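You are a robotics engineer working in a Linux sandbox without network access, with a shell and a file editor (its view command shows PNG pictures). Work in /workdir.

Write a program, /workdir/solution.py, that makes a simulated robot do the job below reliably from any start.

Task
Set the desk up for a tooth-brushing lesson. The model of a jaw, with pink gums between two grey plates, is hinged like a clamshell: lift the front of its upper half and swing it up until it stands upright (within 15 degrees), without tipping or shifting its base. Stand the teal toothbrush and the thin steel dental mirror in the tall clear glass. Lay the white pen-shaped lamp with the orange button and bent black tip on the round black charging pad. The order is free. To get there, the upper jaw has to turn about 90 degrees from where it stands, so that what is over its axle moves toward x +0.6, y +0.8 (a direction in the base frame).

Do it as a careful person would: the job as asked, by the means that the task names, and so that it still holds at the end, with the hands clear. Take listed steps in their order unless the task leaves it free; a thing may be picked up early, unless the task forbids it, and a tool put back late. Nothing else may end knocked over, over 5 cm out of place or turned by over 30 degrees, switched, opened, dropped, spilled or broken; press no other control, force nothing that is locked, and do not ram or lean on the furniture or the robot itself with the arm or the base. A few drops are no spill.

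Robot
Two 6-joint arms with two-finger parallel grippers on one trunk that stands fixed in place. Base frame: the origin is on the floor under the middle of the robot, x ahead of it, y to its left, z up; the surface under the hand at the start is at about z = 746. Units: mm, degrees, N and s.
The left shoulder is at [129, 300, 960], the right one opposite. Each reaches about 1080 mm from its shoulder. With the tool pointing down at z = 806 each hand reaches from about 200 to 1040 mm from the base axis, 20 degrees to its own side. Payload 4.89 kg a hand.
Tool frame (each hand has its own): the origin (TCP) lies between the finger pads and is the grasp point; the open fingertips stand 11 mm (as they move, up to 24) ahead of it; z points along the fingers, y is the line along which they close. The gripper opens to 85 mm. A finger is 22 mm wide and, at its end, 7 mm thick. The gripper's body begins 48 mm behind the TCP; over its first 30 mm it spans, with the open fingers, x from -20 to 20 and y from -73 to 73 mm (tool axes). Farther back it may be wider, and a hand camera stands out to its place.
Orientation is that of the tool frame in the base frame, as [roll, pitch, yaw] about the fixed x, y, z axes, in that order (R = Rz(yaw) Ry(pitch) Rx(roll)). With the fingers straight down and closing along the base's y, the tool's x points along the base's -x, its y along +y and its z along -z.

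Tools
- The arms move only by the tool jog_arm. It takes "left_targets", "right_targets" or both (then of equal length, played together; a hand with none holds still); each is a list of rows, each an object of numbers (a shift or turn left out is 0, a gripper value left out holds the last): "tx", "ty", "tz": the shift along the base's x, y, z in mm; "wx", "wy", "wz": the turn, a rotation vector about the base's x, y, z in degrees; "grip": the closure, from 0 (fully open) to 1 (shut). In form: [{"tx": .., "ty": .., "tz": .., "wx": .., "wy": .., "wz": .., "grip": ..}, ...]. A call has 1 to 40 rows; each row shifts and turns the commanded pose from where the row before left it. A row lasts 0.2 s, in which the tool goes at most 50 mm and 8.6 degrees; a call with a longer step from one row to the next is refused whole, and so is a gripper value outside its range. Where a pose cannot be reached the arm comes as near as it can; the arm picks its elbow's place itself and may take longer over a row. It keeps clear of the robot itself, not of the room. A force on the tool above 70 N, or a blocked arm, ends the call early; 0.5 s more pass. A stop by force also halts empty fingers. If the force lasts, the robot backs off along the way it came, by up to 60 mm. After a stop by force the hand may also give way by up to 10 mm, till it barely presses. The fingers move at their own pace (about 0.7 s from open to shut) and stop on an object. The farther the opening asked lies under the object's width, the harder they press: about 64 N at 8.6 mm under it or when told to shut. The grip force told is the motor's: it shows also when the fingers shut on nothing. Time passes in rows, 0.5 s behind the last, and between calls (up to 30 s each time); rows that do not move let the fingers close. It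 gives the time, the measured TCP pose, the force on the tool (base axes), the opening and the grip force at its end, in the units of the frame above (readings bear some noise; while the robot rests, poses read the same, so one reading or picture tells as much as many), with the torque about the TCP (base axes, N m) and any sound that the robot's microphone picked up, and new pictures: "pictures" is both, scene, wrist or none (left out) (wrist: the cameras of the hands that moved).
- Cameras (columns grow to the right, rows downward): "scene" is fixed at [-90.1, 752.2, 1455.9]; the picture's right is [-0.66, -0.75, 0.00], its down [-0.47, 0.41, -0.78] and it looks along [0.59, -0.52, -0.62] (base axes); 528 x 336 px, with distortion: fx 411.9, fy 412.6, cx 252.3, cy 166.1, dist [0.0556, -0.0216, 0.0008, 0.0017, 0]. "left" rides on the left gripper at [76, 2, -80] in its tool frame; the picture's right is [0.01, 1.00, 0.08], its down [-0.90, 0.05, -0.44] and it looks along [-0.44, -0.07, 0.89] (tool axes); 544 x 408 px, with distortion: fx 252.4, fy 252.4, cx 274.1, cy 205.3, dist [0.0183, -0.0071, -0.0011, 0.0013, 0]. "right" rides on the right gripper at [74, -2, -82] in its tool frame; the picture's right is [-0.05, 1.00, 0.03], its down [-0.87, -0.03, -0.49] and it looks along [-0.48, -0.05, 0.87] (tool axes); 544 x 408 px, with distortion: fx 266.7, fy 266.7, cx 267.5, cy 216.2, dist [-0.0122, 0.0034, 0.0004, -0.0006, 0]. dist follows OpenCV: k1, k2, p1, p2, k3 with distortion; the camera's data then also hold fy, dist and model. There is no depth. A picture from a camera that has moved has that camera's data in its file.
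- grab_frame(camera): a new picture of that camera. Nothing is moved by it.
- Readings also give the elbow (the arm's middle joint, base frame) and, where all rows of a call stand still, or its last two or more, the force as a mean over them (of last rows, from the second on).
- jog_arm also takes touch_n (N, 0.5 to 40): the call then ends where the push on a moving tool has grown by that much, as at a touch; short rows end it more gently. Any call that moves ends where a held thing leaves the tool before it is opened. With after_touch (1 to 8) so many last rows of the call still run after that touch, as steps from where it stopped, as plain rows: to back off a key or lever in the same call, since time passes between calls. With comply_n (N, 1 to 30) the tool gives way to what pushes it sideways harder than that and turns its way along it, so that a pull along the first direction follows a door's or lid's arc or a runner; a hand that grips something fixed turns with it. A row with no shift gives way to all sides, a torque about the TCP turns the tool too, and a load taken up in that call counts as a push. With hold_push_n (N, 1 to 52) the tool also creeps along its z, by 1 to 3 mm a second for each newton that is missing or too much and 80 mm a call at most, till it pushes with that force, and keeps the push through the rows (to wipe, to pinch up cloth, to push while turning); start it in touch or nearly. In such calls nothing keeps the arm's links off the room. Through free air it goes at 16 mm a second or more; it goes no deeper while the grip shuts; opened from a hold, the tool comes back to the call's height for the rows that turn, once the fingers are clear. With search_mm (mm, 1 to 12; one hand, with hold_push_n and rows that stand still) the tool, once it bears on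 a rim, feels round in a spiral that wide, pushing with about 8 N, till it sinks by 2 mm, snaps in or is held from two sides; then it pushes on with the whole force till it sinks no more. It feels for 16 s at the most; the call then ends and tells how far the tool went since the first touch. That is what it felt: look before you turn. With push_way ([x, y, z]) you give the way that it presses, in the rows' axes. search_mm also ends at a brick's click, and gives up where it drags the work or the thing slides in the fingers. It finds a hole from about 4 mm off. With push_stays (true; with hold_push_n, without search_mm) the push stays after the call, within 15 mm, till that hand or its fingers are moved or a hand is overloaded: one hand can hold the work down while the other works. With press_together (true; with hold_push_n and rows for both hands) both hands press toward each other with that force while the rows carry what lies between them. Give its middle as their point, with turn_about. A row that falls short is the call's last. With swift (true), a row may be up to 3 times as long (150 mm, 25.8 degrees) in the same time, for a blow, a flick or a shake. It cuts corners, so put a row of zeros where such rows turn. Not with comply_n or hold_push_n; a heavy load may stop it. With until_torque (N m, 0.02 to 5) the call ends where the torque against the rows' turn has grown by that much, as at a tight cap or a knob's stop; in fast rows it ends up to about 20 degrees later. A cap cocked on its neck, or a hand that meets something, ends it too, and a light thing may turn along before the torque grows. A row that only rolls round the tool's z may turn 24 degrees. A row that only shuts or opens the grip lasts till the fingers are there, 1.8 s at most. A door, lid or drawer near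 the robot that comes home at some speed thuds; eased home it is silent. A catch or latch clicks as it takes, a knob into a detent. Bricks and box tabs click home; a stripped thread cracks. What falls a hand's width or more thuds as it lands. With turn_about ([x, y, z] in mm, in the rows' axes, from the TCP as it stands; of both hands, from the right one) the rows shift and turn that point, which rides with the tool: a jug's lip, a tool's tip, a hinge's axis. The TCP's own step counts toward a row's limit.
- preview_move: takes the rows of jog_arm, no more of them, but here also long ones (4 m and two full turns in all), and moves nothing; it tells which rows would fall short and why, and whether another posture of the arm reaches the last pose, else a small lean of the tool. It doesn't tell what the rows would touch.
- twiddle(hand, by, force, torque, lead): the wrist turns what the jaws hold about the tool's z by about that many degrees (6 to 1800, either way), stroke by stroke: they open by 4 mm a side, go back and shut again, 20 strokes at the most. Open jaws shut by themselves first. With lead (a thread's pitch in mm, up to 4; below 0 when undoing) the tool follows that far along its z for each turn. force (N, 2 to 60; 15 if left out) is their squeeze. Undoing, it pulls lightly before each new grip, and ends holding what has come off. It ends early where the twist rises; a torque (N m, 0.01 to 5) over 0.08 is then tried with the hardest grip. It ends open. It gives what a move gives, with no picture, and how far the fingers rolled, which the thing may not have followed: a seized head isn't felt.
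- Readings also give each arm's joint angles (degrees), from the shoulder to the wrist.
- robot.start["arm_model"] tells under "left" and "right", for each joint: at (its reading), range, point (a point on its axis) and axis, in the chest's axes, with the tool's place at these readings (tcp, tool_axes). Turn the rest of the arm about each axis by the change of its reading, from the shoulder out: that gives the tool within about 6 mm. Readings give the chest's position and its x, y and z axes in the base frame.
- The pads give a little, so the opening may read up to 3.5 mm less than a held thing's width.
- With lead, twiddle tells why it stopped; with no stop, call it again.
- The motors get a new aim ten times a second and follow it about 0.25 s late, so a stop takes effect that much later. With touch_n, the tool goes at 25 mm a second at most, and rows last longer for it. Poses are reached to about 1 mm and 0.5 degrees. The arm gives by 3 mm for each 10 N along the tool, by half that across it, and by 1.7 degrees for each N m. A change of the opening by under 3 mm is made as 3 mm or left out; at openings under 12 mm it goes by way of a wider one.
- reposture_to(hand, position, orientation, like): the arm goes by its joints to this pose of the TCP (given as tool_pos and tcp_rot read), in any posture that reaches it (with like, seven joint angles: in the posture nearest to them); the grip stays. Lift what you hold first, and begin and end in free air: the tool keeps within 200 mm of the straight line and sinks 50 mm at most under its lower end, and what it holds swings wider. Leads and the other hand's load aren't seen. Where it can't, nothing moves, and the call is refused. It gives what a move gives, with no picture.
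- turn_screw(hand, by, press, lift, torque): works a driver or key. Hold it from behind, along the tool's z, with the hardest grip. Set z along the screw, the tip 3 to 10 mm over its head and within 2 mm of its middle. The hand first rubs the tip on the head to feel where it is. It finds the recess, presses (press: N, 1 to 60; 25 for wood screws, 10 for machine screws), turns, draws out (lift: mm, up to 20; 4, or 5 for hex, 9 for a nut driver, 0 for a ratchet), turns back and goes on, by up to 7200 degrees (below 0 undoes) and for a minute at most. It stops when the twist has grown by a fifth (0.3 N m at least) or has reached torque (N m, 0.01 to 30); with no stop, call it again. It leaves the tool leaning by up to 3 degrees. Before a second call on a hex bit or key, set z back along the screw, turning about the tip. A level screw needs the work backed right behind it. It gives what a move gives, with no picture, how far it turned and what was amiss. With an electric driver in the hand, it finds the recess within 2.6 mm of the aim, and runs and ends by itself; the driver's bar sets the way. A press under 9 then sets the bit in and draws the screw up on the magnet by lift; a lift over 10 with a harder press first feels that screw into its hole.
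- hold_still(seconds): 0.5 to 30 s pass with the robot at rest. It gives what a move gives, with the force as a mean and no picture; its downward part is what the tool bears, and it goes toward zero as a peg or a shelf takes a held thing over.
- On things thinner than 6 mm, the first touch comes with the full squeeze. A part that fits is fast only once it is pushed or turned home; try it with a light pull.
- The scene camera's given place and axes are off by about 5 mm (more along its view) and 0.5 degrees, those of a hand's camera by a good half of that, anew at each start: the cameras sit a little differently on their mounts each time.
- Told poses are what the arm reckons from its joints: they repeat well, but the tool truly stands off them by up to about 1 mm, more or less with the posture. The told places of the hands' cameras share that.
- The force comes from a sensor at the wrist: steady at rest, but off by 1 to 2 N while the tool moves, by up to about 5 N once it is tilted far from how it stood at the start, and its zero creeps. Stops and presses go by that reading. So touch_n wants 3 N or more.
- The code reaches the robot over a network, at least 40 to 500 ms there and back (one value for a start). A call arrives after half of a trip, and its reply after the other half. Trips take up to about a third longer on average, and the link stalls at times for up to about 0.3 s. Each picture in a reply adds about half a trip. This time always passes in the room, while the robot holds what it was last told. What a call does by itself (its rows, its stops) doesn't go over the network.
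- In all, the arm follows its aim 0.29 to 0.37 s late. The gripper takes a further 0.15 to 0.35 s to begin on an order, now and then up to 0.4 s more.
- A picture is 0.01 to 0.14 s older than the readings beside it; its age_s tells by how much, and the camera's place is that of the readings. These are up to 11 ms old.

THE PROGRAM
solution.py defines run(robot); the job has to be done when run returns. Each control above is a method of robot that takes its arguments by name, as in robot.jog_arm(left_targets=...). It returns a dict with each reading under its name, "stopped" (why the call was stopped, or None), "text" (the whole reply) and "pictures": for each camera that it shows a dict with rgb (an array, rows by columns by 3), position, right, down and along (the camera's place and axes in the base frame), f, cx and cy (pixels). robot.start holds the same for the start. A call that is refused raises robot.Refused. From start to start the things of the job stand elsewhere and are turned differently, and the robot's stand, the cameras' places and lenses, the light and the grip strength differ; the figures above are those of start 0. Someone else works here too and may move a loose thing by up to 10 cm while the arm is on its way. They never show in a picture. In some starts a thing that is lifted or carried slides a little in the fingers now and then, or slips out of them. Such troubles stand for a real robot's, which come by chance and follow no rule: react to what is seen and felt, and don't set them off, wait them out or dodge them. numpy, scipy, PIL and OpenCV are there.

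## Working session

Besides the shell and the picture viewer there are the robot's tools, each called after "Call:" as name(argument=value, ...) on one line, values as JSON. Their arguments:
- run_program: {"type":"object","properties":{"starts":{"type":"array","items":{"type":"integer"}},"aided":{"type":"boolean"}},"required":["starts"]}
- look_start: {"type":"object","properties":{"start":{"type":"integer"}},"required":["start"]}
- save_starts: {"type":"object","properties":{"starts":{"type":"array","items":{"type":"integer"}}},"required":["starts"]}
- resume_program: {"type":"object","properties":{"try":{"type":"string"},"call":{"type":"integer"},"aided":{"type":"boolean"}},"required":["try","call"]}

Start 0 reads:
time: 0.0
left_tool_pos: [477.2, 505.7, 1134.1]
left_tcp_rot: [-180.0, 0.0, -180.0]
left_contact_force: [0.0, 0.0, 0.0]
left_moment: [0.0, 0.0, 0.0]
left_grip_width: 85.1
left_gripper_force: 0.1
left_joint angles: [-30.0, -11.9, 0.0, 101.9, 89.9, 90.0, -30.0]
left_elbow: [-11.9, 369.9, 1376.0]
right_tool_pos: [474.1, -15.6, 1107.0]
right_tcp_rot: [-180.0, 0.1, 179.9]
right_contact_force: [0.0, 0.0, 0.0]
right_moment: [0.0, 0.0, 0.0]
right_grip_width: 85.1
right_gripper_force: 0.2
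right_joint angles: [31.0, 9.8, 0.0, 84.6, 94.4, 90.0, 31.0]
right_elbow: [118.0, -377.1, 1379.1]
chest position: [0.0, 0.1, 959.9]
chest axes: [[1.0, -0.0005, 0.0], [0.0005, 1.0, 0.0], [0.0, 0.0, 1.0]]
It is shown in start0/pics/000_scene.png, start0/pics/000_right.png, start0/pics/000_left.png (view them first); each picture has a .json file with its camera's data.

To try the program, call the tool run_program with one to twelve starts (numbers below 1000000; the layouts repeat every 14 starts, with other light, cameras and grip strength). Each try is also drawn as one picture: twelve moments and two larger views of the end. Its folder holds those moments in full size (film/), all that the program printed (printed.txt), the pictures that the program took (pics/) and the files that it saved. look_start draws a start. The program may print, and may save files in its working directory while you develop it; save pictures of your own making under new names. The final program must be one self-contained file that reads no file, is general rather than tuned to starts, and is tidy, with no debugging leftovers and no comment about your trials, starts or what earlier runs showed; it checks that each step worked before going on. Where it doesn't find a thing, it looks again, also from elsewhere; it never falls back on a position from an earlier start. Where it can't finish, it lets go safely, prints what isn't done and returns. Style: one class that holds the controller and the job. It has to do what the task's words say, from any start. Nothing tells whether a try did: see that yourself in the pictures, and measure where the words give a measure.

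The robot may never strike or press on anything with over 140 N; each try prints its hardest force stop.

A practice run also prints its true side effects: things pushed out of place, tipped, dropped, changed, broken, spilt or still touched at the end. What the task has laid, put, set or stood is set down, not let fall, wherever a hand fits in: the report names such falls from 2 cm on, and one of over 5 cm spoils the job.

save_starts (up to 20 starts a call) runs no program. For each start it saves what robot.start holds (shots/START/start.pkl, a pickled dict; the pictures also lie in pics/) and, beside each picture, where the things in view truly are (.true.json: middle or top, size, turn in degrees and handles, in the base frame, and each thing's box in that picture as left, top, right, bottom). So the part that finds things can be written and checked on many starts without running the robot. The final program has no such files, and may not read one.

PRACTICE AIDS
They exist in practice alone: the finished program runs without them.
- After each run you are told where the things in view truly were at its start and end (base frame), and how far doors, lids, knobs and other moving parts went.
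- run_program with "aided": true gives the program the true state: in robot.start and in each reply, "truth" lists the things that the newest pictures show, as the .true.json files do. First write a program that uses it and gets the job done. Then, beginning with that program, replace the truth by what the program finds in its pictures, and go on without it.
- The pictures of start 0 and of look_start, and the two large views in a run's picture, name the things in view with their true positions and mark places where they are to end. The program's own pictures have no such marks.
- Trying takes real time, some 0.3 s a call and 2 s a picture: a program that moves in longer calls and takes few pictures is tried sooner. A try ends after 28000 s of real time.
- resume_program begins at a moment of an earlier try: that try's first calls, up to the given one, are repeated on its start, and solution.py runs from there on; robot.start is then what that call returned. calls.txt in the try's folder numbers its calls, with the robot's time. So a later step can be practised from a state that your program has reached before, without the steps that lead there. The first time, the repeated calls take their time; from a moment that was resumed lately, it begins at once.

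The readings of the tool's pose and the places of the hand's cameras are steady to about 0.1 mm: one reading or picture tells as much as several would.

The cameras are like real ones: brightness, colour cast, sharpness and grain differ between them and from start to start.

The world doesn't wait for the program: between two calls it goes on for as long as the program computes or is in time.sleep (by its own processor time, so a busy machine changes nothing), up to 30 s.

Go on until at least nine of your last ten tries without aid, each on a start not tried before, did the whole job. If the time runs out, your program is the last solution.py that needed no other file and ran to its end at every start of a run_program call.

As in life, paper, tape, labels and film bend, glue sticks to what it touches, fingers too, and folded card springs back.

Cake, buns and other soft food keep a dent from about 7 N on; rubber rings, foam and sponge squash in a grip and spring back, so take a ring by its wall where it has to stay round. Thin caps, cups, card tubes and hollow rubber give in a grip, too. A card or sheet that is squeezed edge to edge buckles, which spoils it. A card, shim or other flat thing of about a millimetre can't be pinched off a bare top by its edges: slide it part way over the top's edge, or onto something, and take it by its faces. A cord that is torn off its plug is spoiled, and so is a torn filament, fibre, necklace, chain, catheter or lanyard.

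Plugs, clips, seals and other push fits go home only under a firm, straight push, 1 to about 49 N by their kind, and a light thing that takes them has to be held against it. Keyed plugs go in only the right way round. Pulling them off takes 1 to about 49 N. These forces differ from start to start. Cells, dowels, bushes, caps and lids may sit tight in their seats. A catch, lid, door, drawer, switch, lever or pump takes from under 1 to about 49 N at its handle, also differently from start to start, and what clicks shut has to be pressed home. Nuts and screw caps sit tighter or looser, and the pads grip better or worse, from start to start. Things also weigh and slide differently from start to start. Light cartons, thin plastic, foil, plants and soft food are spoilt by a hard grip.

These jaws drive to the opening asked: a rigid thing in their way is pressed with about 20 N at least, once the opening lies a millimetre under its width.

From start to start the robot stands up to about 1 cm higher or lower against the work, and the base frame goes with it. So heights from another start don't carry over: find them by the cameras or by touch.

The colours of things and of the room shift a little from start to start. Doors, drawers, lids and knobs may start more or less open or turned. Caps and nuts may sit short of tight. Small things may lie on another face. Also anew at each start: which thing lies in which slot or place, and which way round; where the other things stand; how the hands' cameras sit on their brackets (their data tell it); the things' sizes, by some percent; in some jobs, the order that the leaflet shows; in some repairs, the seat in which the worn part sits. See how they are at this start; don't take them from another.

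```bash
cd /workdir; ls -laR . | head -50; cat start0/pics/*.json; nproc; free -g; python3 -c "import cv2, scipy, numpy; print(cv2.__version__, scipy.__version__, numpy.__version__)"; pip list 2>/dev/null
```

```text
.:
total 16
drwxr-xr-x  4 agent agent 4096 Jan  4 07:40 .
drwxr-xr-x 22 root  root  4096 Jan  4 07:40 ..
drwxr-xr-x  2 agent agent 4096 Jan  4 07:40 pics
drwxr-xr-x  3 agent agent 4096 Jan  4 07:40 start0

./pics:
total 8
drwxr-xr-x 2 agent agent 4096 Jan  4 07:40 .
drwxr-xr-x 4 agent agent 4096 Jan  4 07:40 ..

./start0:
total 12
drwxr-xr-x 3 agent agent 4096 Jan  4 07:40 .
drwxr-xr-x 4 agent agent 4096 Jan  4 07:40 ..
drwxr-xr-x 2 agent agent 4096 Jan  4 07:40 pics

./start0/pics:
total 980
drwxr-xr-x 2 agent agent   4096 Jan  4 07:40 .
drwxr-xr-x 3 agent agent   4096 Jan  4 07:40 ..
-rw-r--r-- 1 agent agent    277 Jan  1  1970 000_left.json
-rw-r--r-- 1 agent agent 349257 Jan  1  1970 000_left.png
-rw-r--r-- 1 agent agent    277 Jan  1  1970 000_right.json
-rw-r--r-- 1 agent agent 332308 Jan  1  1970 000_right.png
-rw-r--r-- 1 agent agent    275 Jan  1  1970 000_scene.json
-rw-r--r-- 1 agent agent 291612 Jan  1  1970 000_scene.png
{"position": [402.3, 508.7, 1213.6], "right": [-0.0118, 0.9968, -0.0791], "down": [0.8971, 0.0455, 0.4393], "along": [0.4415, -0.0658, -0.8948], "f": 252.4, "cx": 274.1, "cy": 205.3, "fy": 252.4, "dist": [0.0183, -0.0071, -0.0011, 0.0013, 0], "model": "radial", "age_s": 0.033}{"position": [400.4, -17.7, 1187.6], "right": [0.0518, 0.9981, -0.0334], "down": [0.8739, -0.0291, 0.4853], "along": [0.4834, -0.0543, -0.8737], "f": 266.7, "cx": 267.5, "cy": 216.2, "fy": 266.7, "dist": [-0.0122, 0.0034, 0.0004, -0.0006, 0], "model": "radial", "age_s": 0.045}{"position": [-90.1, 752.2, 1455.9], "right": [-0.6632, -0.7484, 0.0], "down": [-0.4659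, 0.4128, -0.7827], "along": [0.5858, -0.5191, -0.6224], "f": 411.9, "cx": 252.3, "cy": 166.1, "fy": 412.6, "dist": [0.0556, -0.0216, 0.0008, 0.0017, 0], "model": "radial", "age_s": 0.034}2
               total        used        free      shared  buff/cache   available
Mem:               3           0           3           0           0           3
Swap:              0           0           0
4.12.0 1.16.1 2.3.5
```

View /workdir/start0/pics/000_scene.png

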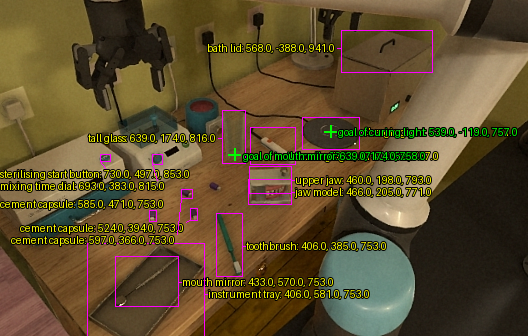

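View /workdir/start0/pics/000_right.png

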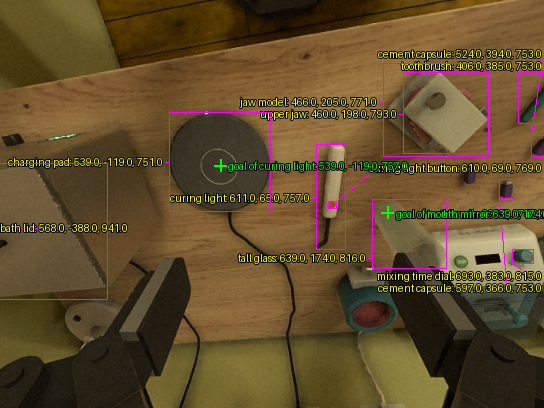

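View /workdir/start0/pics/000_left.png

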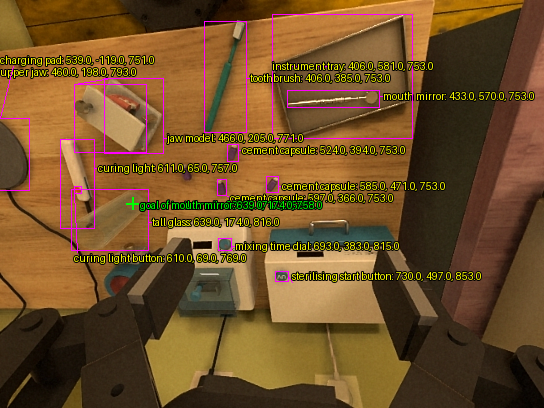

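Call:
save_starts(starts=[0,1,2,3,4,5,6,7,8,9,10,11,12,13,14,15,16,17,18,19])

```text
shots/0: start.pkl, pics/000_scene.true.json, pics/000_right.true.json, pics/000_left.true.json
shots/1: start.pkl, pics/000_scene.true.json, pics/000_right.true.json, pics/000_left.true.json
shots/2: start.pkl, pics/000_scene.true.json, pics/000_right.true.json, pics/000_left.true.json
shots/3: start.pkl, pics/000_scene.true.json, pics/000_right.true.json, pics/000_left.true.json
shots/4: start.pkl, pics/000_scene.true.json, pics/000_right.true.json, pics/000_left.true.json
shots/5: start.pkl, pics/000_scene.true.json, pics/000_right.true.json, pics/000_left.true.json
shots/6: start.pkl, pics/000_scene.true.json, pics/000_right.true.json, pics/000_left.true.json
shots/7: start.pkl, pics/000_scene.true.json, pics/000_right.true.json, pics/000_left.true.json
shots/8: start.pkl, pics/000_scene.true.json, pics/000_right.true.json, pics/000_left.true.json
shots/9: start.pkl, pics/000_scene.true.json, pics/000_right.true.json, pics/000_left.true.json
shots/10: start.pkl, pics/000_scene.true.json, pics/000_right.true.json, pics/000_left.true.json
shots/11: start.pkl, pics/000_scene.true.json, pics/000_right.true.json, pics/000_left.true.json
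shots/12: start.pkl, pics/000_scene.true.json, pics/000_right.true.json, pics/000_left.true.json
shots/13: start.pkl, pics/000_scene.true.json, pics/000_right.true.json, pics/000_left.true.json
shots/14: start.pkl, pics/000_scene.true.json, pics/000_right.true.json, pics/000_left.true.json
shots/15: start.pkl, pics/000_scene.true.json, pics/000_right.true.json, pics/000_left.true.json
shots/16: start.pkl, pics/000_scene.true.json, pics/000_right.true.json, pics/000_left.true.json
shots/17: start.pkl, pics/000_scene.true.json, pics/000_right.true.json, pics/000_left.true.json
shots/18: start.pkl, pics/000_scene.true.json, pics/000_right.true.json, pics/000_left.true.json
shots/19: start.pkl, pics/000_scene.true.json, pics/000_right.true.json, pics/000_left.true.json
```

```bash
cd /workdir; ls -R shots/0 pics; cat shots/0/pics/000_scene.true.json; echo; cat shots/0/pics/000_left.true.json; python3 -c "
import pickle
d=pickle.load(open('shots/0/start.pkl','rb'))
for k,v in d.items():
    if k=='pictures':
        for c,p in v.items(): print(c,{a:(b.shape if hasattr(b,'shape') and a=='rgb' else b) for a,b in p.items()})
    else: print(k,':',v)
"
```

```text
pics:

shots/0:
pics
start.pkl

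shots/0/pics:
000_left.json
000_left.png
000_left.true.json
000_right.json
000_right.png
000_right.true.json
000_scene.json
000_scene.png
000_scene.true.json
{"time_s": 0.0, "things": [{"name": "upper jaw", "centre": [460.0, 198.0, 793.0], "handles": [[445.0, 177.0, 820.0]], "moves": "turns", "axis": [-0.79, 0.61, 0.0], "pivot": [491.0, 238.0, 792.0], "now": -0.0, "shut_open": [0.0, 95.0], "box": [249, 166, 291, 193]}, {"name": "toothbrush", "centre": [406.0, 385.0, 753.0], "size": [180.0, 12.0, 15.0], "yaw": 156.0, "tilt": 0, "foot_top_z": [746.0, 761.0], "box": [216, 213, 242, 276]}, {"name": "tall glass", "centre": [639.0, 174.0, 816.0], "size": [60.0, 57.0, 140.0], "yaw": 39.0, "tilt": 0, "foot_top_z": [746.0, 886.0], "box": [222, 110, 245, 163]}, {"name": "mouth mirror", "centre": [433.0, 570.0, 753.0], "size": [150.0, 21.0, 7.0], "yaw": 96.0, "tilt": 0, "foot_top_z": [750.0, 757.0], "box": [115, 256, 178, 306]}, {"name": "curing light", "centre": [611.0, 65.0, 757.0], "size": [202.0, 32.0, 22.0], "yaw": -3.0, "tilt": 0, "foot_top_z": [746.0, 768.0], "box": [250, 127, 295, 164]}, {"name": "charging pad", "top": [539.0, -119.0, 757.0], "size": [140.0, 140.0], "yaw": -84.0}, {"name": "curing light button", "centre": [610.0, 69.0, 769.0], "handles": [[610.0, 69.0, 771.0]], "moves": "slides", "axis": [0.0, 0.0, -1.0], "now": -0.0, "shut_open": [0.0, 2.0]}, {"name": "charging pad", "centre": [539.0, -119.0, 751.0], "size": [170.0, 166.0, 12.0], "yaw": -84.0, "tilt": 0, "foot_top_z": [746.0, 757.0], "box": [302, 117, 359, 149]}, {"name": "sterilising start button", "centre": [730.0, 497.0, 853.0], "handles": [[730.0, 497.0, 856.0]], "moves": "slides", "axis": [0.0, 0.0, -1.0], "now": -0.0, "shut_open": [0.0, 2.0], "box": [100, 154, 110, 161]}, {"name": "cement capsule", "centre":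 [585.0, 471.0, 753.0], "size": [31.0, 14.0, 14.0], "yaw": 147.0, "tilt": 0, "foot_top_z": [746.0, 760.0], "box": [149, 210, 156, 221]}, {"name": "instrument tray", "centre": [406.0, 581.0, 753.0], "size": [120.0, 200.0, 14.0], "yaw": -162.0, "tilt": 0, "foot_top_z": [746.0, 760.0], "box": [87, 243, 204, 342]}, {"name": "cement capsule", "centre": [524.0, 394.0, 753.0], "size": [31.0, 14.0, 14.0], "yaw": 159.0, "tilt": 0, "foot_top_z": [746.0, 760.0], "box": [190, 208, 197, 220]}, {"name": "mixing time dial", "centre": [693.0, 383.0, 815.0], "handles": [[691.0, 383.0, 817.0]], "moves": "turns", "axis": [0.63, 0.06, -0.77], "pivot": [698.0, 383.0, 808.0], "now": -50.0, "shut_open": [-50.0, 50.0], "box": [152, 154, 162, 164]}, {"name": "jaw model", "centre": [466.0, 205.0, 771.0], "size": [84.0, 101.0, 50.0], "yaw": -37.0, "tilt": 0, "foot_top_z": [746.0, 796.0], "box": [248, 179, 291, 204]}, {"name": "bath lid", "centre": [568.0, -388.0, 941.0], "size": [262.0, 168.0, 31.0], "yaw": -84.0, "tilt": 0, "foot_top_z": [926.0, 957.0], "handles": [[568.0, -388.0, 952.0]], "box": [341, 30, 432, 72]}, {"name": "cement capsule", "centre": [597.0, 366.0, 753.0], "size": [31.0, 14.0, 14.0], "yaw": -168.0, "tilt": 0, "foot_top_z": [746.0, 760.0], "box": [181, 189, 192, 198]}]}
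{"time_s": 0.0, "things": [{"name": "upper jaw", "centre": [460.0, 198.0, 793.0], "handles": [[445.0, 177.0, 820.0]], "moves": "turns", "axis": [-0.79, 0.61, 0.0], "pivot": [491.0, 238.0, 792.0], "now": -0.0, "shut_open": [0.0, 95.0], "box": [74, 84, 146, 152]}, {"name": "toothbrush", "centre": [406.0, 385.0, 753.0], "size": [180.0, 12.0, 15.0], "yaw": 156.0, "tilt": 0, "foot_top_z": [746.0, 761.0], "box": [204, 21, 246, 132]}, {"name": "tall glass", "centre": [639.0, 174.0, 816.0], "size": [60.0, 57.0, 140.0], "yaw": 39.0, "tilt": 0, "foot_top_z": [746.0, 886.0], "box": [71, 189, 148, 250]}, {"name": "mouth mirror", "centre": [433.0, 570.0, 753.0], "size": [150.0, 21.0, 7.0], "yaw": 96.0, "tilt": 0, "foot_top_z": [750.0, 757.0], "box": [287, 90, 379, 107]}, {"name": "curing light", "centre": [611.0, 65.0, 757.0], "size": [202.0, 32.0, 22.0], "yaw": -3.0, "tilt": 0, "foot_top_z": [746.0, 768.0], "box": [60, 139, 94, 228]}, {"name": "charging pad", "top": [539.0, -119.0, 757.0], "size": [140.0, 140.0], "yaw": -84.0}, {"name": "curing light button", "centre": [610.0, 69.0, 769.0], "handles": [[610.0, 69.0, 771.0]], "moves": "slides", "axis": [0.0, 0.0, -1.0], "now": -0.0, "shut_open": [0.0, 2.0], "box": [74, 186, 81, 193]}, {"name": "charging pad", "centre": [539.0, -119.0, 751.0], "size": [170.0, 166.0, 12.0], "yaw": -84.0, "tilt": 0, "foot_top_z": [746.0, 757.0], "box": [-3, 118, 29, 190]}, {"name": "sterilising start button", "centre": [730.0, 497.0, 853.0], "handles": [[730.0, 497.0, 856.0]], "moves": "slides", "axis": [0.0, 0.0, -1.0], "now": -0.0, "shut_open": [0.0, 2.0], "box": [275, 271, 288, 281]}, {"name": "cement capsule", "centre": [585.0, 471.0, 753.0], "size": [31.0, 14.0, 14.0], "yaw": 147.0, "tilt": 0, "foot_top_z": [746.0, 760.0], "box": [266, 176, 278, 192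]}, {"name": "instrument tray", "centre": [406.0, 581.0, 753.0], "size": [120.0, 200.0, 14.0], "yaw": -162.0, "tilt": 0, "foot_top_z": [746.0, 760.0], "box": [272, 14, 412, 138]}, {"name": "cement capsule", "centre": [524.0, 394.0, 753.0], "size": [31.0, 14.0, 14.0], "yaw": 159.0, "tilt": 0, "foot_top_z": [746.0, 760.0], "box": [227, 144, 238, 161]}, {"name": "mixing time dial", "centre": [693.0, 383.0, 815.0], "handles": [[691.0, 383.0, 817.0]], "moves": "turns", "axis": [0.63, 0.06, -0.77], "pivot": [698.0, 383.0, 808.0], "now": -50.0, "shut_open": [-50.0, 50.0], "box": [218, 238, 231, 250]}, {"name": "jaw model", "centre": [466.0, 205.0, 771.0], "size": [84.0, 101.0, 50.0], "yaw": -37.0, "tilt": 0, "foot_top_z": [746.0, 796.0], "box": [104, 78, 163, 153]}, {"name": "bath lid", "centre": [568.0, -388.0, 941.0], "size": [262.0, 168.0, 31.0], "yaw": -84.0, "tilt": 0, "foot_top_z": [926.0, 957.0], "handles": [[568.0, -388.0, 952.0]]}, {"name": "cement capsule", "centre": [597.0, 366.0, 753.0], "size": [31.0, 14.0, 14.0], "yaw": -168.0, "tilt": 0, "foot_top_z": [746.0, 760.0], "box": [217, 179, 226, 195]}]}stopped : None
text : time: 0.0
left_tool_pos: [477.2, 505.7, 1134.1]
left_tcp_rot: [-180.0, 0.0, -180.0]
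left_contact_force: [0.0, 0.0, 0.0]
left_moment: [0.0, 0.0, 0.0]
left_grip_width: 85.1
left_gripper_force: 0.1
left_joint angles: [-30.0, -11.9, 0.0, 101.9, 89.9, 90.0, -30.0]
left_elbow: [-11.9, 369.9, 1376.0]
right_tool_pos: [474.1, -15.6, 1107.0]
right_tcp_rot: [-180.0, 0.1, 179.9]
right_contact_force: [0.0, 0.0, 0.0]
right_moment: [0.0, 0.0, 0.0]
right_grip_width: 85.1
right_gripper_force: 0.2
right_joint angles: [31.0, 9.8, 0.0, 84.6, 94.4, 90.0, 31.0]
right_elbow: [118.0, -377.1, 1379.1]
chest position: [0.0, 0.1, 959.9]
chest axes: [[1.0, -0.0005, 0.0], [0.0005, 1.0, 0.0], [0.0, 0.0, 1.0]]
time : 0.0
left_tool_pos : [477.2, 505.7, 1134.1]
left_tcp_rot : [-180.0, 0.0, -180.0]
left_contact_force : [0.0, 0.0, 0.0]
left_moment : [0.0, 0.0, 0.0]
left_grip_width : 85.1
left_gripper_force : 0.1
left_joint angles : [-30.0, -11.9, 0.0, 101.9, 89.9, 90.0, -30.0]
left_elbow : [-11.9, 369.9, 1376.0]
right_tool_pos : [474.1, -15.6, 1107.0]
right_tcp_rot : [-180.0, 0.1, 179.9]
right_contact_force : [0.0, 0.0, 0.0]
right_moment : [0.0, 0.0, 0.0]
right_grip_width : 85.1
right_gripper_force : 0.2
right_joint angles : [31.0, 9.8, 0.0, 84.6, 94.4, 90.0, 31.0]
right_elbow : [118.0, -377.1, 1379.1]
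chest position : [0.0, 0.1, 959.9]
chest axes : [[1.0, -0.0005, 0.0], [0.0005, 1.0, 0.0], [0.0, 0.0, 1.0]]
scene {'position': array([ -90.1,  752.2, 1455.9]), 'right': array([-0.6632, -0.7484,  0.    ]), 'down': array([-0.4659,  0.4128, -0.7827]), 'along': array([ 0.5858, -0.5191, -0.6224]), 'f': 411.9, 'cx': 252.3, 'cy': 166.1, 'fy': 412.6, 'dist': array([ 0.0556, -0.0216,  0.0008,  0.0017,  0.    ]), 'model': 'radial', 'age_s': 0.034, 'rgb': (336, 528, 3)}
right {'position': array([ 400.4,  -17.7, 1187.6]), 'right': array([ 0.0518,  0.9981, -0.0334]), 'down': array([ 0.8739, -0.0291,  0.4853]), 'along': array([ 0.4834, -0.0543, -0.8737]), 'f': 266.7, 'cx': 267.5, 'cy': 216.2, 'fy': 266.7, 'dist': array([-0.0122,  0.0034,  0.0004, -0.0006,  0.    ]), 'model': 'radial', 'age_s': 0.045, 'rgb': (408, 544, 3)}
left {'position': array([ 402.3,  508.7, 1213.6]), 'right': array([-0.0118,  0.9968, -0.0791]), 'down': array([0.8971, 0.0455, 0.4393]), 'along': array([ 0.4415, -0.0658, -0.8948]), 'f': 252.4, 'cx': 274.1, 'cy': 205.3, 'fy': 252.4, 'dist': array([ 0.0183, -0.0071, -0.0011,  0.0013,  0.    ]), 'model': 'radial', 'age_s': 0.033, 'rgb': (408, 544, 3)}
arm_model : {'left': {'at': [-30.0, -11.92, 0.0, 101.85, 89.9, 89.97, -30.0], 'range': [[-170.0, 170.0], [-95.0, 112.0], [0.0, 0.0], [2.0, 164.0], [-66.0, 273.0], [-170.0, 170.0], [-175.0, 175.0]], 'point': [[60.0, 420.0, 0.0], [129.0, 300.5, 0.0], [129.0, 300.5, 0.0], [-12.5, 370.1, 415.8], [327.0, 566.1, 416.3], [390.5, 456.1, 416.3], [477.0, 506.0, 316.2]], 'axis': [[0.0, 0.0, -1.0], [-0.5, 0.866, 0.0], [0.0, 0.0, 0.0], [-0.5, 0.866, 0.0], [0.5, -0.866, 0.0], [0.866, 0.5, -0.0007], [0.0003, 0.0008, 1.0]], 'slides': [False, False, False, False, False, False, False], 'tcp': [477.0, 505.9, 174.2], 'tool_axes': [[-1.0, -0.0001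, 0.0003], [-0.0001, 1.0, -0.0008], [-0.0003, -0.0008, -1.0]]}, 'right': {'at': [30.96, 9.79, 0.0, 84.59, 94.44, 90.02, 30.99], 'range': [[-170.0, 170.0], [-95.0, 112.0], [0.0, 0.0], [2.0, 164.0], [-66.0, 273.0], [-170.0, 170.0], [-175.0, 175.0]], 'point': [[60.0, -420.0, 0.0], [-11.0, -301.7, 0.0], [-11.0, -301.7, 0.0], [118.3, -376.8, 418.8], [453.5, -175.8, 388.9], [388.2, -66.9, 388.9], [474.0, -15.4, 289.0]], 'axis': [[0.0, 0.0, 1.0], [-0.5145, 0.8575, 0.0], [0.0, 0.0, 0.0], [-0.5145, 0.8575, 0.0], [0.5145, -0.8575, 0.0], [-0.8575, -0.5145, -0.0011], [0.0011, 0.0003, -1.0]], 'slides': [False, False, False, False, False, False, False], 'tcp': [474.2, -15.3, 147.0], 'tool_axes': [[-1.0, 0.0005, -0.0011], [0.0005, 1.0, 0.0003], [0.0011, 0.0003, -1.0]]}}
```

```bash
cd /workdir; mkdir -p dev; cat > dev/summ.py <<'E'
import pickle, json, numpy as np, sys
def truth(s):
    T={}
    for c in ['scene','left','right']:
        for t in json.load(open(f'/workdir/shots/{s}/pics/000_{c}.true.json'))['things']:
            k=t['name']+('_top' if 'top' in t else '')
            if k=='cement capsule': k+=str(t['centre'])
            T.setdefault(k,t)
    return T
if __name__=='__main__':
  for s in range(20):
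    d=pickle.load(open(f'shots/{s}/start.pkl','rb'))
    T=truth(s)
    print('---',s,d['left_tool_pos'],d['right_tool_pos'],d['pictures']['scene']['position'])
    for k in ['upper jaw','jaw model','toothbrush','tall glass','mouth mirror','instrument tray','curing light','charging pad_top']:
        t=dict(T.get(k,{})); t.pop('box',None); t.pop('name',None)
        print('  ',k,' '.join(f'{a}={b}' for a,b in t.items() if a not in('moves',)).replace('.0,',',').replace('.0]',']'))
E
python3 dev/summ.py
python3 - <<'E'
import pickle, numpy as np
from PIL import Image
for c in ['scene','left','right']:
    ims=[pickle.load(open(f'/workdir/shots/{s}/start.pkl','rb'))['pictures'][c]['rgb'] for s in range(15)]
    print([i.shape for i in ims][:15])
    H=max(i.shape[0] for i in ims);W=max(i.shape[1] for i in ims)
    M=np.zeros((H*5,W*3,3),np.uint8)
    for k,i in enumerate(ims): M[k//3*H:k//3*H+i.shape[0],k%3*W:k%3*W+i.shape[1]]=i
    Image.fromarray(M).save(f'/workdir/dev/m_{c}.png')
E
```

```text
--- 0 [477.2, 505.7, 1134.1] [474.1, -15.6, 1107.0] [ -90.1  752.2 1455.9]
   upper jaw centre=[460, 198, 793] handles=[[445, 177, 820]] axis=[-0.79, 0.61, 0] pivot=[491, 238, 792] now=-0.0 shut_open=[0, 95]
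   jaw model centre=[466, 205, 771] size=[84, 101, 50] yaw=-37.0 tilt=0 foot_top_z=[746, 796]
   toothbrush centre=[406, 385, 753] size=[180, 12, 15] yaw=156.0 tilt=0 foot_top_z=[746, 761]
   tall glass centre=[639, 174, 816] size=[60, 57, 140] yaw=39.0 tilt=0 foot_top_z=[746, 886]
   mouth mirror centre=[433, 570, 753] size=[150, 21, 7] yaw=96.0 tilt=0 foot_top_z=[750, 757]
   instrument tray centre=[406, 581, 753] size=[120, 200, 14] yaw=-162.0 tilt=0 foot_top_z=[746, 760]
   curing light centre=[611, 65, 757] size=[202, 32, 22] yaw=-3.0 tilt=0 foot_top_z=[746, 768]
   charging pad_top top=[539, -119, 757] size=[140, 140] yaw=-84.0
--- 1 [540.3, 492.3, 1097.7] [383.1, -61.6, 1203.0] [ 125.7  889.5 1500.6]
   upper jaw centre=[487, 156, 792] handles=[[461, 157, 818]] axis=[0.07, 1, 0] pivot=[537, 152, 790] now=-0.0 shut_open=[0, 95]
   jaw model 
   toothbrush centre=[470, 285, 752] size=[180, 12, 15] yaw=159.0 tilt=0 foot_top_z=[744, 759]
   tall glass centre=[568, 25, 815] size=[60, 57, 140] yaw=164.0 tilt=0 foot_top_z=[744, 885]
   mouth mirror centre=[520, 515, 752] size=[150, 21, 7] yaw=84.0 tilt=0 foot_top_z=[748, 755]
   instrument tray centre=[495, 507, 751] size=[120, 200, 14] yaw=170.0 tilt=0 foot_top_z=[744, 758]
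   curing light centre=[483, 0, 755] size=[202, 32, 22] yaw=-103.0 tilt=0 foot_top_z=[744, 766]
   charging pad_top top=[508, -194, 756] size=[140, 140] yaw=-94.0
--- 2 [509.7, 358.2, 1161.7] [469.3, -67.9, 1193.1] [ 119.   795.4 1589.1]
   upper jaw centre=[458, 146, 801] handles=[[432, 148, 827]] axis=[0.07, 1, 0] pivot=[508, 142, 799] now=-0.0 shut_open=[0, 95]
   jaw model 
   toothbrush centre=[385, 199, 761] size=[180, 12, 15] yaw=91.0 tilt=0 foot_top_z=[753, 768]
   tall glass centre=[381, 35, 823] size=[60, 57, 140] yaw=36.0 tilt=0 foot_top_z=[753, 893]
   mouth mirror centre=[479, 505, 761] size=[150, 21, 7] yaw=77.0 tilt=0 foot_top_z=[757, 764]
   instrument tray centre=[468, 495, 760] size=[120, 200, 14] yaw=176.0 tilt=0 foot_top_z=[753, 767]
   curing light centre=[556, 56, 764] size=[202, 32, 22] yaw=-7.0 tilt=0 foot_top_z=[753, 775]
   charging pad_top top=[478, -196, 765] size=[140, 140] yaw=-94.0
--- 3 [501.5, 425.1, 1120.1] [472.3, -42.1, 1169.8] [ 188.9  906.3 1480.5]
   upper jaw centre=[483, 150, 793] handles=[[457, 146, 819]] axis=[-0.12, 0.99, 0] pivot=[533, 156, 791] now=-0.0 shut_open=[0, 95]
   jaw model 
   toothbrush centre=[492, 310, 752] size=[180, 12, 15] yaw=136.0 tilt=0 foot_top_z=[745, 760]
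   tall glass centre=[510, 44, 815] size=[60, 57, 140] yaw=-129.0 tilt=0 foot_top_z=[745, 885]
   mouth mirror centre=[508, 515, 752] size=[150, 21, 7] yaw=-102.0 tilt=0 foot_top_z=[749, 756]
   instrument tray centre=[498, 530, 752] size=[120, 200, 14] yaw=170.0 tilt=0 foot_top_z=[745, 759]
   curing light centre=[383, -26, 756] size=[202, 32, 22] yaw=-85.0 tilt=0 foot_top_z=[745, 767]
   charging pad_top top=[513, -185, 756] size=[140, 140] yaw=-94.0
--- 4 [382.1, -69.8, 1141.3] [378.0, -483.5, 1138.6] [1237.6   39.2 1643.6]
   upper jaw centre=[842, -436, 802] handles=[[840, -410, 828]] axis=[1, 0.07, 0] pivot=[845, -486, 800] now=-0.0 shut_open=[0, 95]
   jaw model 
   toothbrush centre=[933, -336, 762] size=[180, 12, 15] yaw=-3.0 tilt=0 foot_top_z=[754, 769]
   tall glass centre=[899, -681, 824] size=[60, 57, 140] yaw=-41.0 tilt=0 foot_top_z=[754, 894]
   mouth mirror centre=[1096, -252, 762] size=[150, 21, 7] yaw=38.0 tilt=0 foot_top_z=[758, 765]
   instrument tray 
   curing light centre=[714, -581, 765] size=[202, 32, 22] yaw=-29.0 tilt=0 foot_top_z=[754, 776]
   charging pad_top top=[602, -699, 766] size=[140, 140] yaw=-140.0
--- 5 [517.1, 404.7, 1127.5] [471.3, -52.5, 1153.9] [ 622.5 -486.3 1617.7]
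   upper jaw centre=[485, 127, 793] handles=[[465, 112, 819]] axis=[-0.6, 0.8, 0] pivot=[525, 158, 791] now=-0.0 shut_open=[0, 95]
   jaw model 
   toothbrush centre=[497, 320, 753] size=[180, 12, 15] yaw=0.0 tilt=0 foot_top_z=[745, 760]
   tall glass centre=[663, 136, 815] size=[60, 57, 140] yaw=176.0 tilt=0 foot_top_z=[745, 885]
   mouth mirror centre=[545, 456, 753] size=[150, 21, 7] yaw=98.0 tilt=0 foot_top_z=[749, 756]
   instrument tray centre=[515, 477, 752] size=[120, 200, 14] yaw=175.0 tilt=0 foot_top_z=[745, 759]
   curing light centre=[482, 25, 756] size=[202, 32, 22] yaw=16.0 tilt=0 foot_top_z=[745, 767]
   charging pad_top top=[498, -212, 757] size=[140, 140] yaw=-96.0
--- 6 [512.9, 563.9, 1176.8] [471.0, 54.1, 1118.7] [ 194.7  946.9 1568.2]
   upper jaw centre=[450, 233, 807] handles=[[424, 232, 833]] axis=[-0.05, 1, 0] pivot=[500, 236, 805] now=-0.0 shut_open=[0, 95]
   jaw model centre=[458, 234, 784] size=[84, 101, 50] yaw=-87.0 tilt=0 foot_top_z=[759, 809]
   toothbrush centre=[345, 325, 767] size=[180, 12, 15] yaw=91.0 tilt=0 foot_top_z=[759, 774]
   tall glass centre=[561, 73, 829] size=[60, 57, 140] yaw=-130.0 tilt=0 foot_top_z=[759, 899]
   mouth mirror centre=[425, 600, 767] size=[150, 21, 7] yaw=110.0 tilt=0 foot_top_z=[763, 770]
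   instrument tray 
   curing light centre=[445, 138, 770] size=[202, 32, 22] yaw=8.0 tilt=0 foot_top_z=[759, 781]
   charging pad_top top=[512, -108, 771] size=[140, 140] yaw=-85.0
--- 7 [582.9, 445.3, 1116.1] [472.6, -43.1, 1120.9] [ -92.9 1090.  1703.5]
   upper jaw centre=[470, 183, 791] handles=[[445, 191, 817]] axis=[0.32, 0.95, 0] pivot=[517, 166, 789] now=-0.0 shut_open=[0, 95]
   jaw model 
   toothbrush centre=[383, 275, 750] size=[180, 12, 15] yaw=-94.0 tilt=0 foot_top_z=[743, 758]
   tall glass centre=[660, 13, 813] size=[60, 57, 140] yaw=-130.0 tilt=0 foot_top_z=[743, 883]
   mouth mirror centre=[485, 574, 750] size=[150, 21, 7] yaw=85.0 tilt=0 foot_top_z=[747, 754]
   instrument tray 
   curing light centre=[577, 86, 754] size=[202, 32, 22] yaw=-87.0 tilt=0 foot_top_z=[743, 765]
   charging pad_top top=[493, -156, 754] size=[140, 140] yaw=-92.0
--- 8 [451.2, 555.9, 1120.1] [474.2, -6.1, 1122.0] [ 732.8 -177.1 1689.3]
   upper jaw centre=[448, 232, 795] handles=[[424, 223, 821]] axis=[-0.36, 0.93, 0] pivot=[495, 250, 793] now=-0.0 shut_open=[0, 95]
   jaw model 
   toothbrush centre=[424, 427, 755] size=[180, 12, 15] yaw=178.0 tilt=0 foot_top_z=[747, 762]
   tall glass centre=[491, 133, 817] size=[60, 57, 140] yaw=87.0 tilt=0 foot_top_z=[747, 887]
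   mouth mirror centre=[441, 600, 755] size=[150, 21, 7] yaw=107.0 tilt=0 foot_top_z=[751, 758]
   instrument tray centre=[414, 612, 754] size=[120, 200, 14] yaw=-171.0 tilt=0 foot_top_z=[747, 761]
   curing light centre=[427, 26, 758] size=[202, 32, 22] yaw=-161.0 tilt=0 foot_top_z=[747, 769]
   charging pad_top top=[523, -93, 759] size=[140, 140] yaw=-85.0
--- 9 [418.2, 463.7, 1156.7] [471.4, -52.0, 1153.4] [ 693.4 -438.9 1574. ]
   upper jaw centre=[463, 179, 794] handles=[[441, 165, 820]] axis=[-0.54, 0.84, 0] pivot=[505, 207, 792] now=-0.0 shut_open=[0, 95]
   jaw model 
   toothbrush centre=[455, 357, 754] size=[180, 12, 15] yaw=119.0 tilt=0 foot_top_z=[746, 761]
   tall glass centre=[603, 32, 816] size=[60, 57, 140] yaw=166.0 tilt=0 foot_top_z=[746, 886]
   mouth mirror centre=[442, 557, 754] size=[150, 21, 7] yaw=61.0 tilt=0 foot_top_z=[750, 757]
   instrument tray centre=[427, 557, 753] size=[120, 200, 14] yaw=164.0 tilt=0 foot_top_z=[746, 760]
   curing light centre=[413, 70, 757] size=[202, 32, 22] yaw=-10.0 tilt=0 foot_top_z=[746, 768]
   charging pad_top top=[500, -151, 758] size=[140, 140] yaw=-89.0
--- 10 [557.0, 353.3, 1190.6] [471.7, -50.0, 1149.1] [ 542.1  797.  1641.6]
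   upper jaw centre=[479, 149, 790] handles=[[458, 163, 816]] axis=[0.53, 0.84, 0] pivot=[522, 122, 788] now=-0.0 shut_open=[0, 95]
   jaw model centre=[487, 145, 767] size=[84, 101, 50] yaw=-122.0 tilt=0 foot_top_z=[742, 792]
   toothbrush centre=[459, 280, 750] size=[180, 12, 15] yaw=-52.0 tilt=0 foot_top_z=[742, 757]
   tall glass centre=[656, 90, 812] size=[60, 57, 140] yaw=-85.0 tilt=0 foot_top_z=[742, 882]
   mouth mirror centre=[562, 492, 750] size=[150, 21, 7] yaw=58.0 tilt=0 foot_top_z=[746, 753]
   instrument tray 
   curing light centre=[453, -21, 753] size=[202, 32, 22] yaw=-134.0 tilt=0 foot_top_z=[742, 764]
   charging pad_top top=[487, -194, 754] size=[140, 140] yaw=-97.0
--- 11 [450.0, 333.7, 1189.0] [551.1, -102.0, 1123.6] [ 458.3  850.5 1595.7]
   upper jaw centre=[496, 152, 794] handles=[[470, 150, 821]] axis=[-0.07, 1, 0] pivot=[546, 156, 793] now=-0.0 shut_open=[0, 95]
   jaw model centre=[504, 152, 772] size=[84, 101, 50] yaw=-86.0 tilt=0 foot_top_z=[747, 797]
   toothbrush centre=[421, 248, 754] size=[180, 12, 15] yaw=-105.0 tilt=0 foot_top_z=[747, 762]
   tall glass centre=[719, 12, 817] size=[60, 57, 140] yaw=157.0 tilt=0 foot_top_z=[747, 887]
   mouth mirror centre=[546, 510, 754] size=[150, 21, 7] yaw=80.0 tilt=0 foot_top_z=[751, 758]
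   instrument tray 
   curing light centre=[535, 64, 758] size=[202, 32, 22] yaw=-3.0 tilt=0 foot_top_z=[747, 769]
   charging pad_top top=[501, -196, 758] size=[140, 140] yaw=-96.0
--- 12 [496.5, 491.9, 1169.9] [474.3, -7.0, 1124.1] [  90.4  860.8 1481.7]
   upper jaw centre=[413, 182, 805] handles=[[389, 172, 831]] axis=[-0.37, 0.93, 0] pivot=[460, 201, 803] now=-0.0 shut_open=[0, 95]
   jaw model centre=[421, 185, 782] size=[84, 101, 50] yaw=-68.0 tilt=0 foot_top_z=[757, 807]
   toothbrush centre=[412, 294, 765] size=[180, 12, 15] yaw=-155.0 tilt=0 foot_top_z=[757, 772]
   tall glass centre=[641, 47, 827] size=[60, 57, 140] yaw=-51.0 tilt=0 foot_top_z=[757, 897]
   mouth mirror centre=[410, 525, 765] size=[150, 21, 7] yaw=86.0 tilt=0 foot_top_z=[761, 768]
   instrument tray centre=[391, 533, 764] size=[120, 200, 14] yaw=-174.0 tilt=0 foot_top_z=[757, 771]
   curing light centre=[480, 37, 768] size=[202, 32, 22] yaw=164.0 tilt=0 foot_top_z=[757, 779]
   charging pad_top top=[483, -151, 769] size=[140, 140] yaw=-87.0
--- 13 [572.2, 401.4, 1124.0] [554.4, -87.7, 1117.5] [ 205.6  925.2 1460.8]
   upper jaw centre=[480, 180, 805] handles=[[458, 194, 831]] axis=[0.53, 0.85, 0] pivot=[523, 153, 803] now=-0.0 shut_open=[0, 95]
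   jaw model 
   toothbrush centre=[426, 339, 764] size=[180, 12, 15] yaw=-166.0 tilt=0 foot_top_z=[757, 772]
   tall glass centre=[565, 34, 827] size=[60, 57, 140] yaw=-111.0 tilt=0 foot_top_z=[757, 897]
   mouth mirror centre=[509, 529, 764] size=[150, 21, 7] yaw=-110.0 tilt=0 foot_top_z=[761, 768]
   instrument tray centre=[491, 536, 764] size=[120, 200, 14] yaw=167.0 tilt=0 foot_top_z=[757, 771]
   curing light centre=[424, -34, 768] size=[202, 32, 22] yaw=-12.0 tilt=0 foot_top_z=[757, 779]
   charging pad_top top=[500, -171, 768] size=[140, 140] yaw=-94.0
--- 14 [520.3, 549.6, 1102.3] [557.3, 58.4, 1098.6] [ 242.8  989.  1378.7]
   upper jaw centre=[460, 198, 793] handles=[[445, 177, 820]] axis=[-0.79, 0.61, 0] pivot=[491, 238, 792] now=-0.0 shut_open=[0, 95]
   jaw model centre=[466, 205, 771] size=[84, 101, 50] yaw=-37.0 tilt=0 foot_top_z=[746, 796]
   toothbrush centre=[406, 385, 753] size=[180, 12, 15] yaw=156.0 tilt=0 foot_top_z=[746, 761]
   tall glass centre=[639, 174, 816] size=[60, 57, 140] yaw=39.0 tilt=0 foot_top_z=[746, 886]
   mouth mirror centre=[433, 570, 753] size=[150, 21, 7] yaw=96.0 tilt=0 foot_top_z=[750, 757]
   instrument tray centre=[406, 581, 753] size=[120, 200, 14] yaw=-162.0 tilt=0 foot_top_z=[746, 760]
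   curing light centre=[611, 65, 757] size=[202, 32, 22] yaw=-3.0 tilt=0 foot_top_z=[746, 768]
   charging pad_top top=[539, -119, 757] size=[140, 140] yaw=-84.0
--- 15 [450.5, 333.9, 1146.0] [387.7, -19.8, 1204.5] [ 515.1 -564.2 1566.9]
   upper jaw centre=[487, 156, 792] handles=[[461, 157, 818]] axis=[0.07, 1, 0] pivot=[537, 152, 790] now=-0.0 shut_open=[0, 95]
   jaw model centre=[495, 155, 769] size=[84, 101, 50] yaw=-94.0 tilt=0 foot_top_z=[744, 794]
   toothbrush centre=[470, 285, 752] size=[180, 12, 15] yaw=159.0 tilt=0 foot_top_z=[744, 759]
   tall glass centre=[568, 25, 815] size=[60, 57, 140] yaw=164.0 tilt=0 foot_top_z=[744, 885]
   mouth mirror centre=[520, 515, 752] size=[150, 21, 7] yaw=84.0 tilt=0 foot_top_z=[748, 755]
   instrument tray centre=[495, 507, 751] size=[120, 200, 14] yaw=170.0 tilt=0 foot_top_z=[744, 758]
   curing light centre=[483, 0, 755] size=[202, 32, 22] yaw=-103.0 tilt=0 foot_top_z=[744, 766]
   charging pad_top top=[508, -194, 756] size=[140, 140] yaw=-94.0
--- 16 [541.0, 386.1, 1185.9] [474.2, -24.3, 1144.3] [ 346.7  929.3 1485. ]
   upper jaw centre=[458, 146, 801] handles=[[432, 148, 827]] axis=[0.07, 1, 0] pivot=[508, 142, 799] now=-0.0 shut_open=[0, 95]
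   jaw model centre=[466, 145, 778] size=[84, 101, 50] yaw=-94.0 tilt=0 foot_top_z=[753, 803]
   toothbrush centre=[385, 199, 761] size=[180, 12, 15] yaw=91.0 tilt=0 foot_top_z=[753, 768]
   tall glass centre=[381, 35, 823] size=[60, 57, 140] yaw=36.0 tilt=0 foot_top_z=[753, 893]
   mouth mirror centre=[479, 505, 761] size=[150, 21, 7] yaw=77.0 tilt=0 foot_top_z=[757, 764]
   instrument tray 
   curing light centre=[556, 56, 764] size=[202, 32, 22] yaw=-7.0 tilt=0 foot_top_z=[753, 775]
   charging pad_top top=[478, -196, 765] size=[140, 140] yaw=-94.0
--- 17 [541.1, 535.0, 1144.2] [548.3, -116.5, 1126.3] [ 324.7  951.3 1432.4]
   upper jaw centre=[483, 150, 793] handles=[[457, 147, 819]] axis=[-0.12, 0.99, 0] pivot=[533, 156, 791] now=-0.0 shut_open=[0, 95]
   jaw model 
   toothbrush centre=[492, 311, 752] size=[180, 12, 15] yaw=136.0 tilt=0 foot_top_z=[745, 760]
   tall glass centre=[510, 44, 815] size=[60, 57, 140] yaw=-129.0 tilt=0 foot_top_z=[745, 885]
   mouth mirror centre=[507, 515, 752] size=[150, 21, 7] yaw=-102.0 tilt=0 foot_top_z=[749, 756]
   instrument tray centre=[497, 530, 752] size=[120, 200, 14] yaw=170.0 tilt=0 foot_top_z=[745, 759]
   curing light centre=[383, -26, 756] size=[202, 32, 22] yaw=-85.0 tilt=0 foot_top_z=[745, 767]
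   charging pad_top top=[513, -185, 756] size=[140, 140] yaw=-94.0
--- 18 [470.8, -59.3, 1108.3] [435.6, -550.8, 1186.8] [1381.4  144.5 1446.5]
   upper jaw centre=[842, -436, 802] handles=[[840, -410, 828]] axis=[1, 0.07, 0] pivot=[845, -486, 800] now=-0.0 shut_open=[0, 95]
   jaw model 
   toothbrush centre=[933, -336, 762] size=[180, 12, 15] yaw=-3.0 tilt=0 foot_top_z=[754, 769]
   tall glass centre=[899, -681, 824] size=[60, 57, 140] yaw=-41.0 tilt=0 foot_top_z=[754, 894]
   mouth mirror centre=[1096, -252, 762] size=[150, 21, 7] yaw=38.0 tilt=0 foot_top_z=[758, 765]
   instrument tray 
   curing light centre=[714, -581, 765] size=[202, 32, 22] yaw=-29.0 tilt=0 foot_top_z=[754, 776]
   charging pad_top top=[602, -699, 766] size=[140, 140] yaw=-140.0
--- 19 [521.8, 347.4, 1155.5] [473.4, -25.7, 1146.6] [  90.6  832.4 1392.6]
   upper jaw centre=[485, 127, 793] handles=[[465, 112, 819]] axis=[-0.6, 0.8, 0] pivot=[525, 158, 791] now=-0.0 shut_open=[0, 95]
   jaw model centre=[492, 133, 770] size=[84, 101, 50] yaw=-53.0 tilt=0 foot_top_z=[745, 795]
   toothbrush centre=[497, 320, 753] size=[180, 12, 15] yaw=0.0 tilt=0 foot_top_z=[745, 760]
   tall glass centre=[663, 136, 815] size=[60, 57, 140] yaw=176.0 tilt=0 foot_top_z=[745, 885]
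   mouth mirror centre=[545, 456, 753] size=[150, 21, 7] yaw=98.0 tilt=0 foot_top_z=[749, 756]
   instrument tray centre=[515, 477, 752] size=[120, 200, 14] yaw=175.0 tilt=0 foot_top_z=[745, 759]
   curing light centre=[482, 25, 756] size=[202, 32, 22] yaw=16.0 tilt=0 foot_top_z=[745, 767]
   charging pad_top top=[498, -212, 757] size=[140, 140] yaw=-96.0
[(336, 528, 3), (336, 528, 3), (336, 528, 3), (336, 528, 3), (336, 528, 3), (336, 528, 3), (336, 528, 3), (336, 528, 3), (336, 528, 3), (336, 528, 3), (336, 528, 3), (336, 528, 3), (336, 528, 3), (336, 528, 3), (336, 528, 3)]
[(408, 544, 3), (408, 544, 3), (408, 544, 3), (408, 544, 3), (408, 544, 3), (408, 544, 3), (408, 544, 3), (408, 544, 3), (408, 544, 3), (408, 544, 3), (408, 544, 3), (408, 544, 3), (408, 544, 3), (408, 544, 3), (408, 544, 3)]
[(408, 544, 3), (408, 544, 3), (408, 544, 3), (408, 544, 3), (408, 544, 3), (408, 544, 3), (408, 544, 3), (408, 544, 3), (408, 544, 3), (408, 544, 3), (408, 544, 3), (408, 544, 3), (408, 544, 3), (408, 544, 3), (408, 544, 3)]
```

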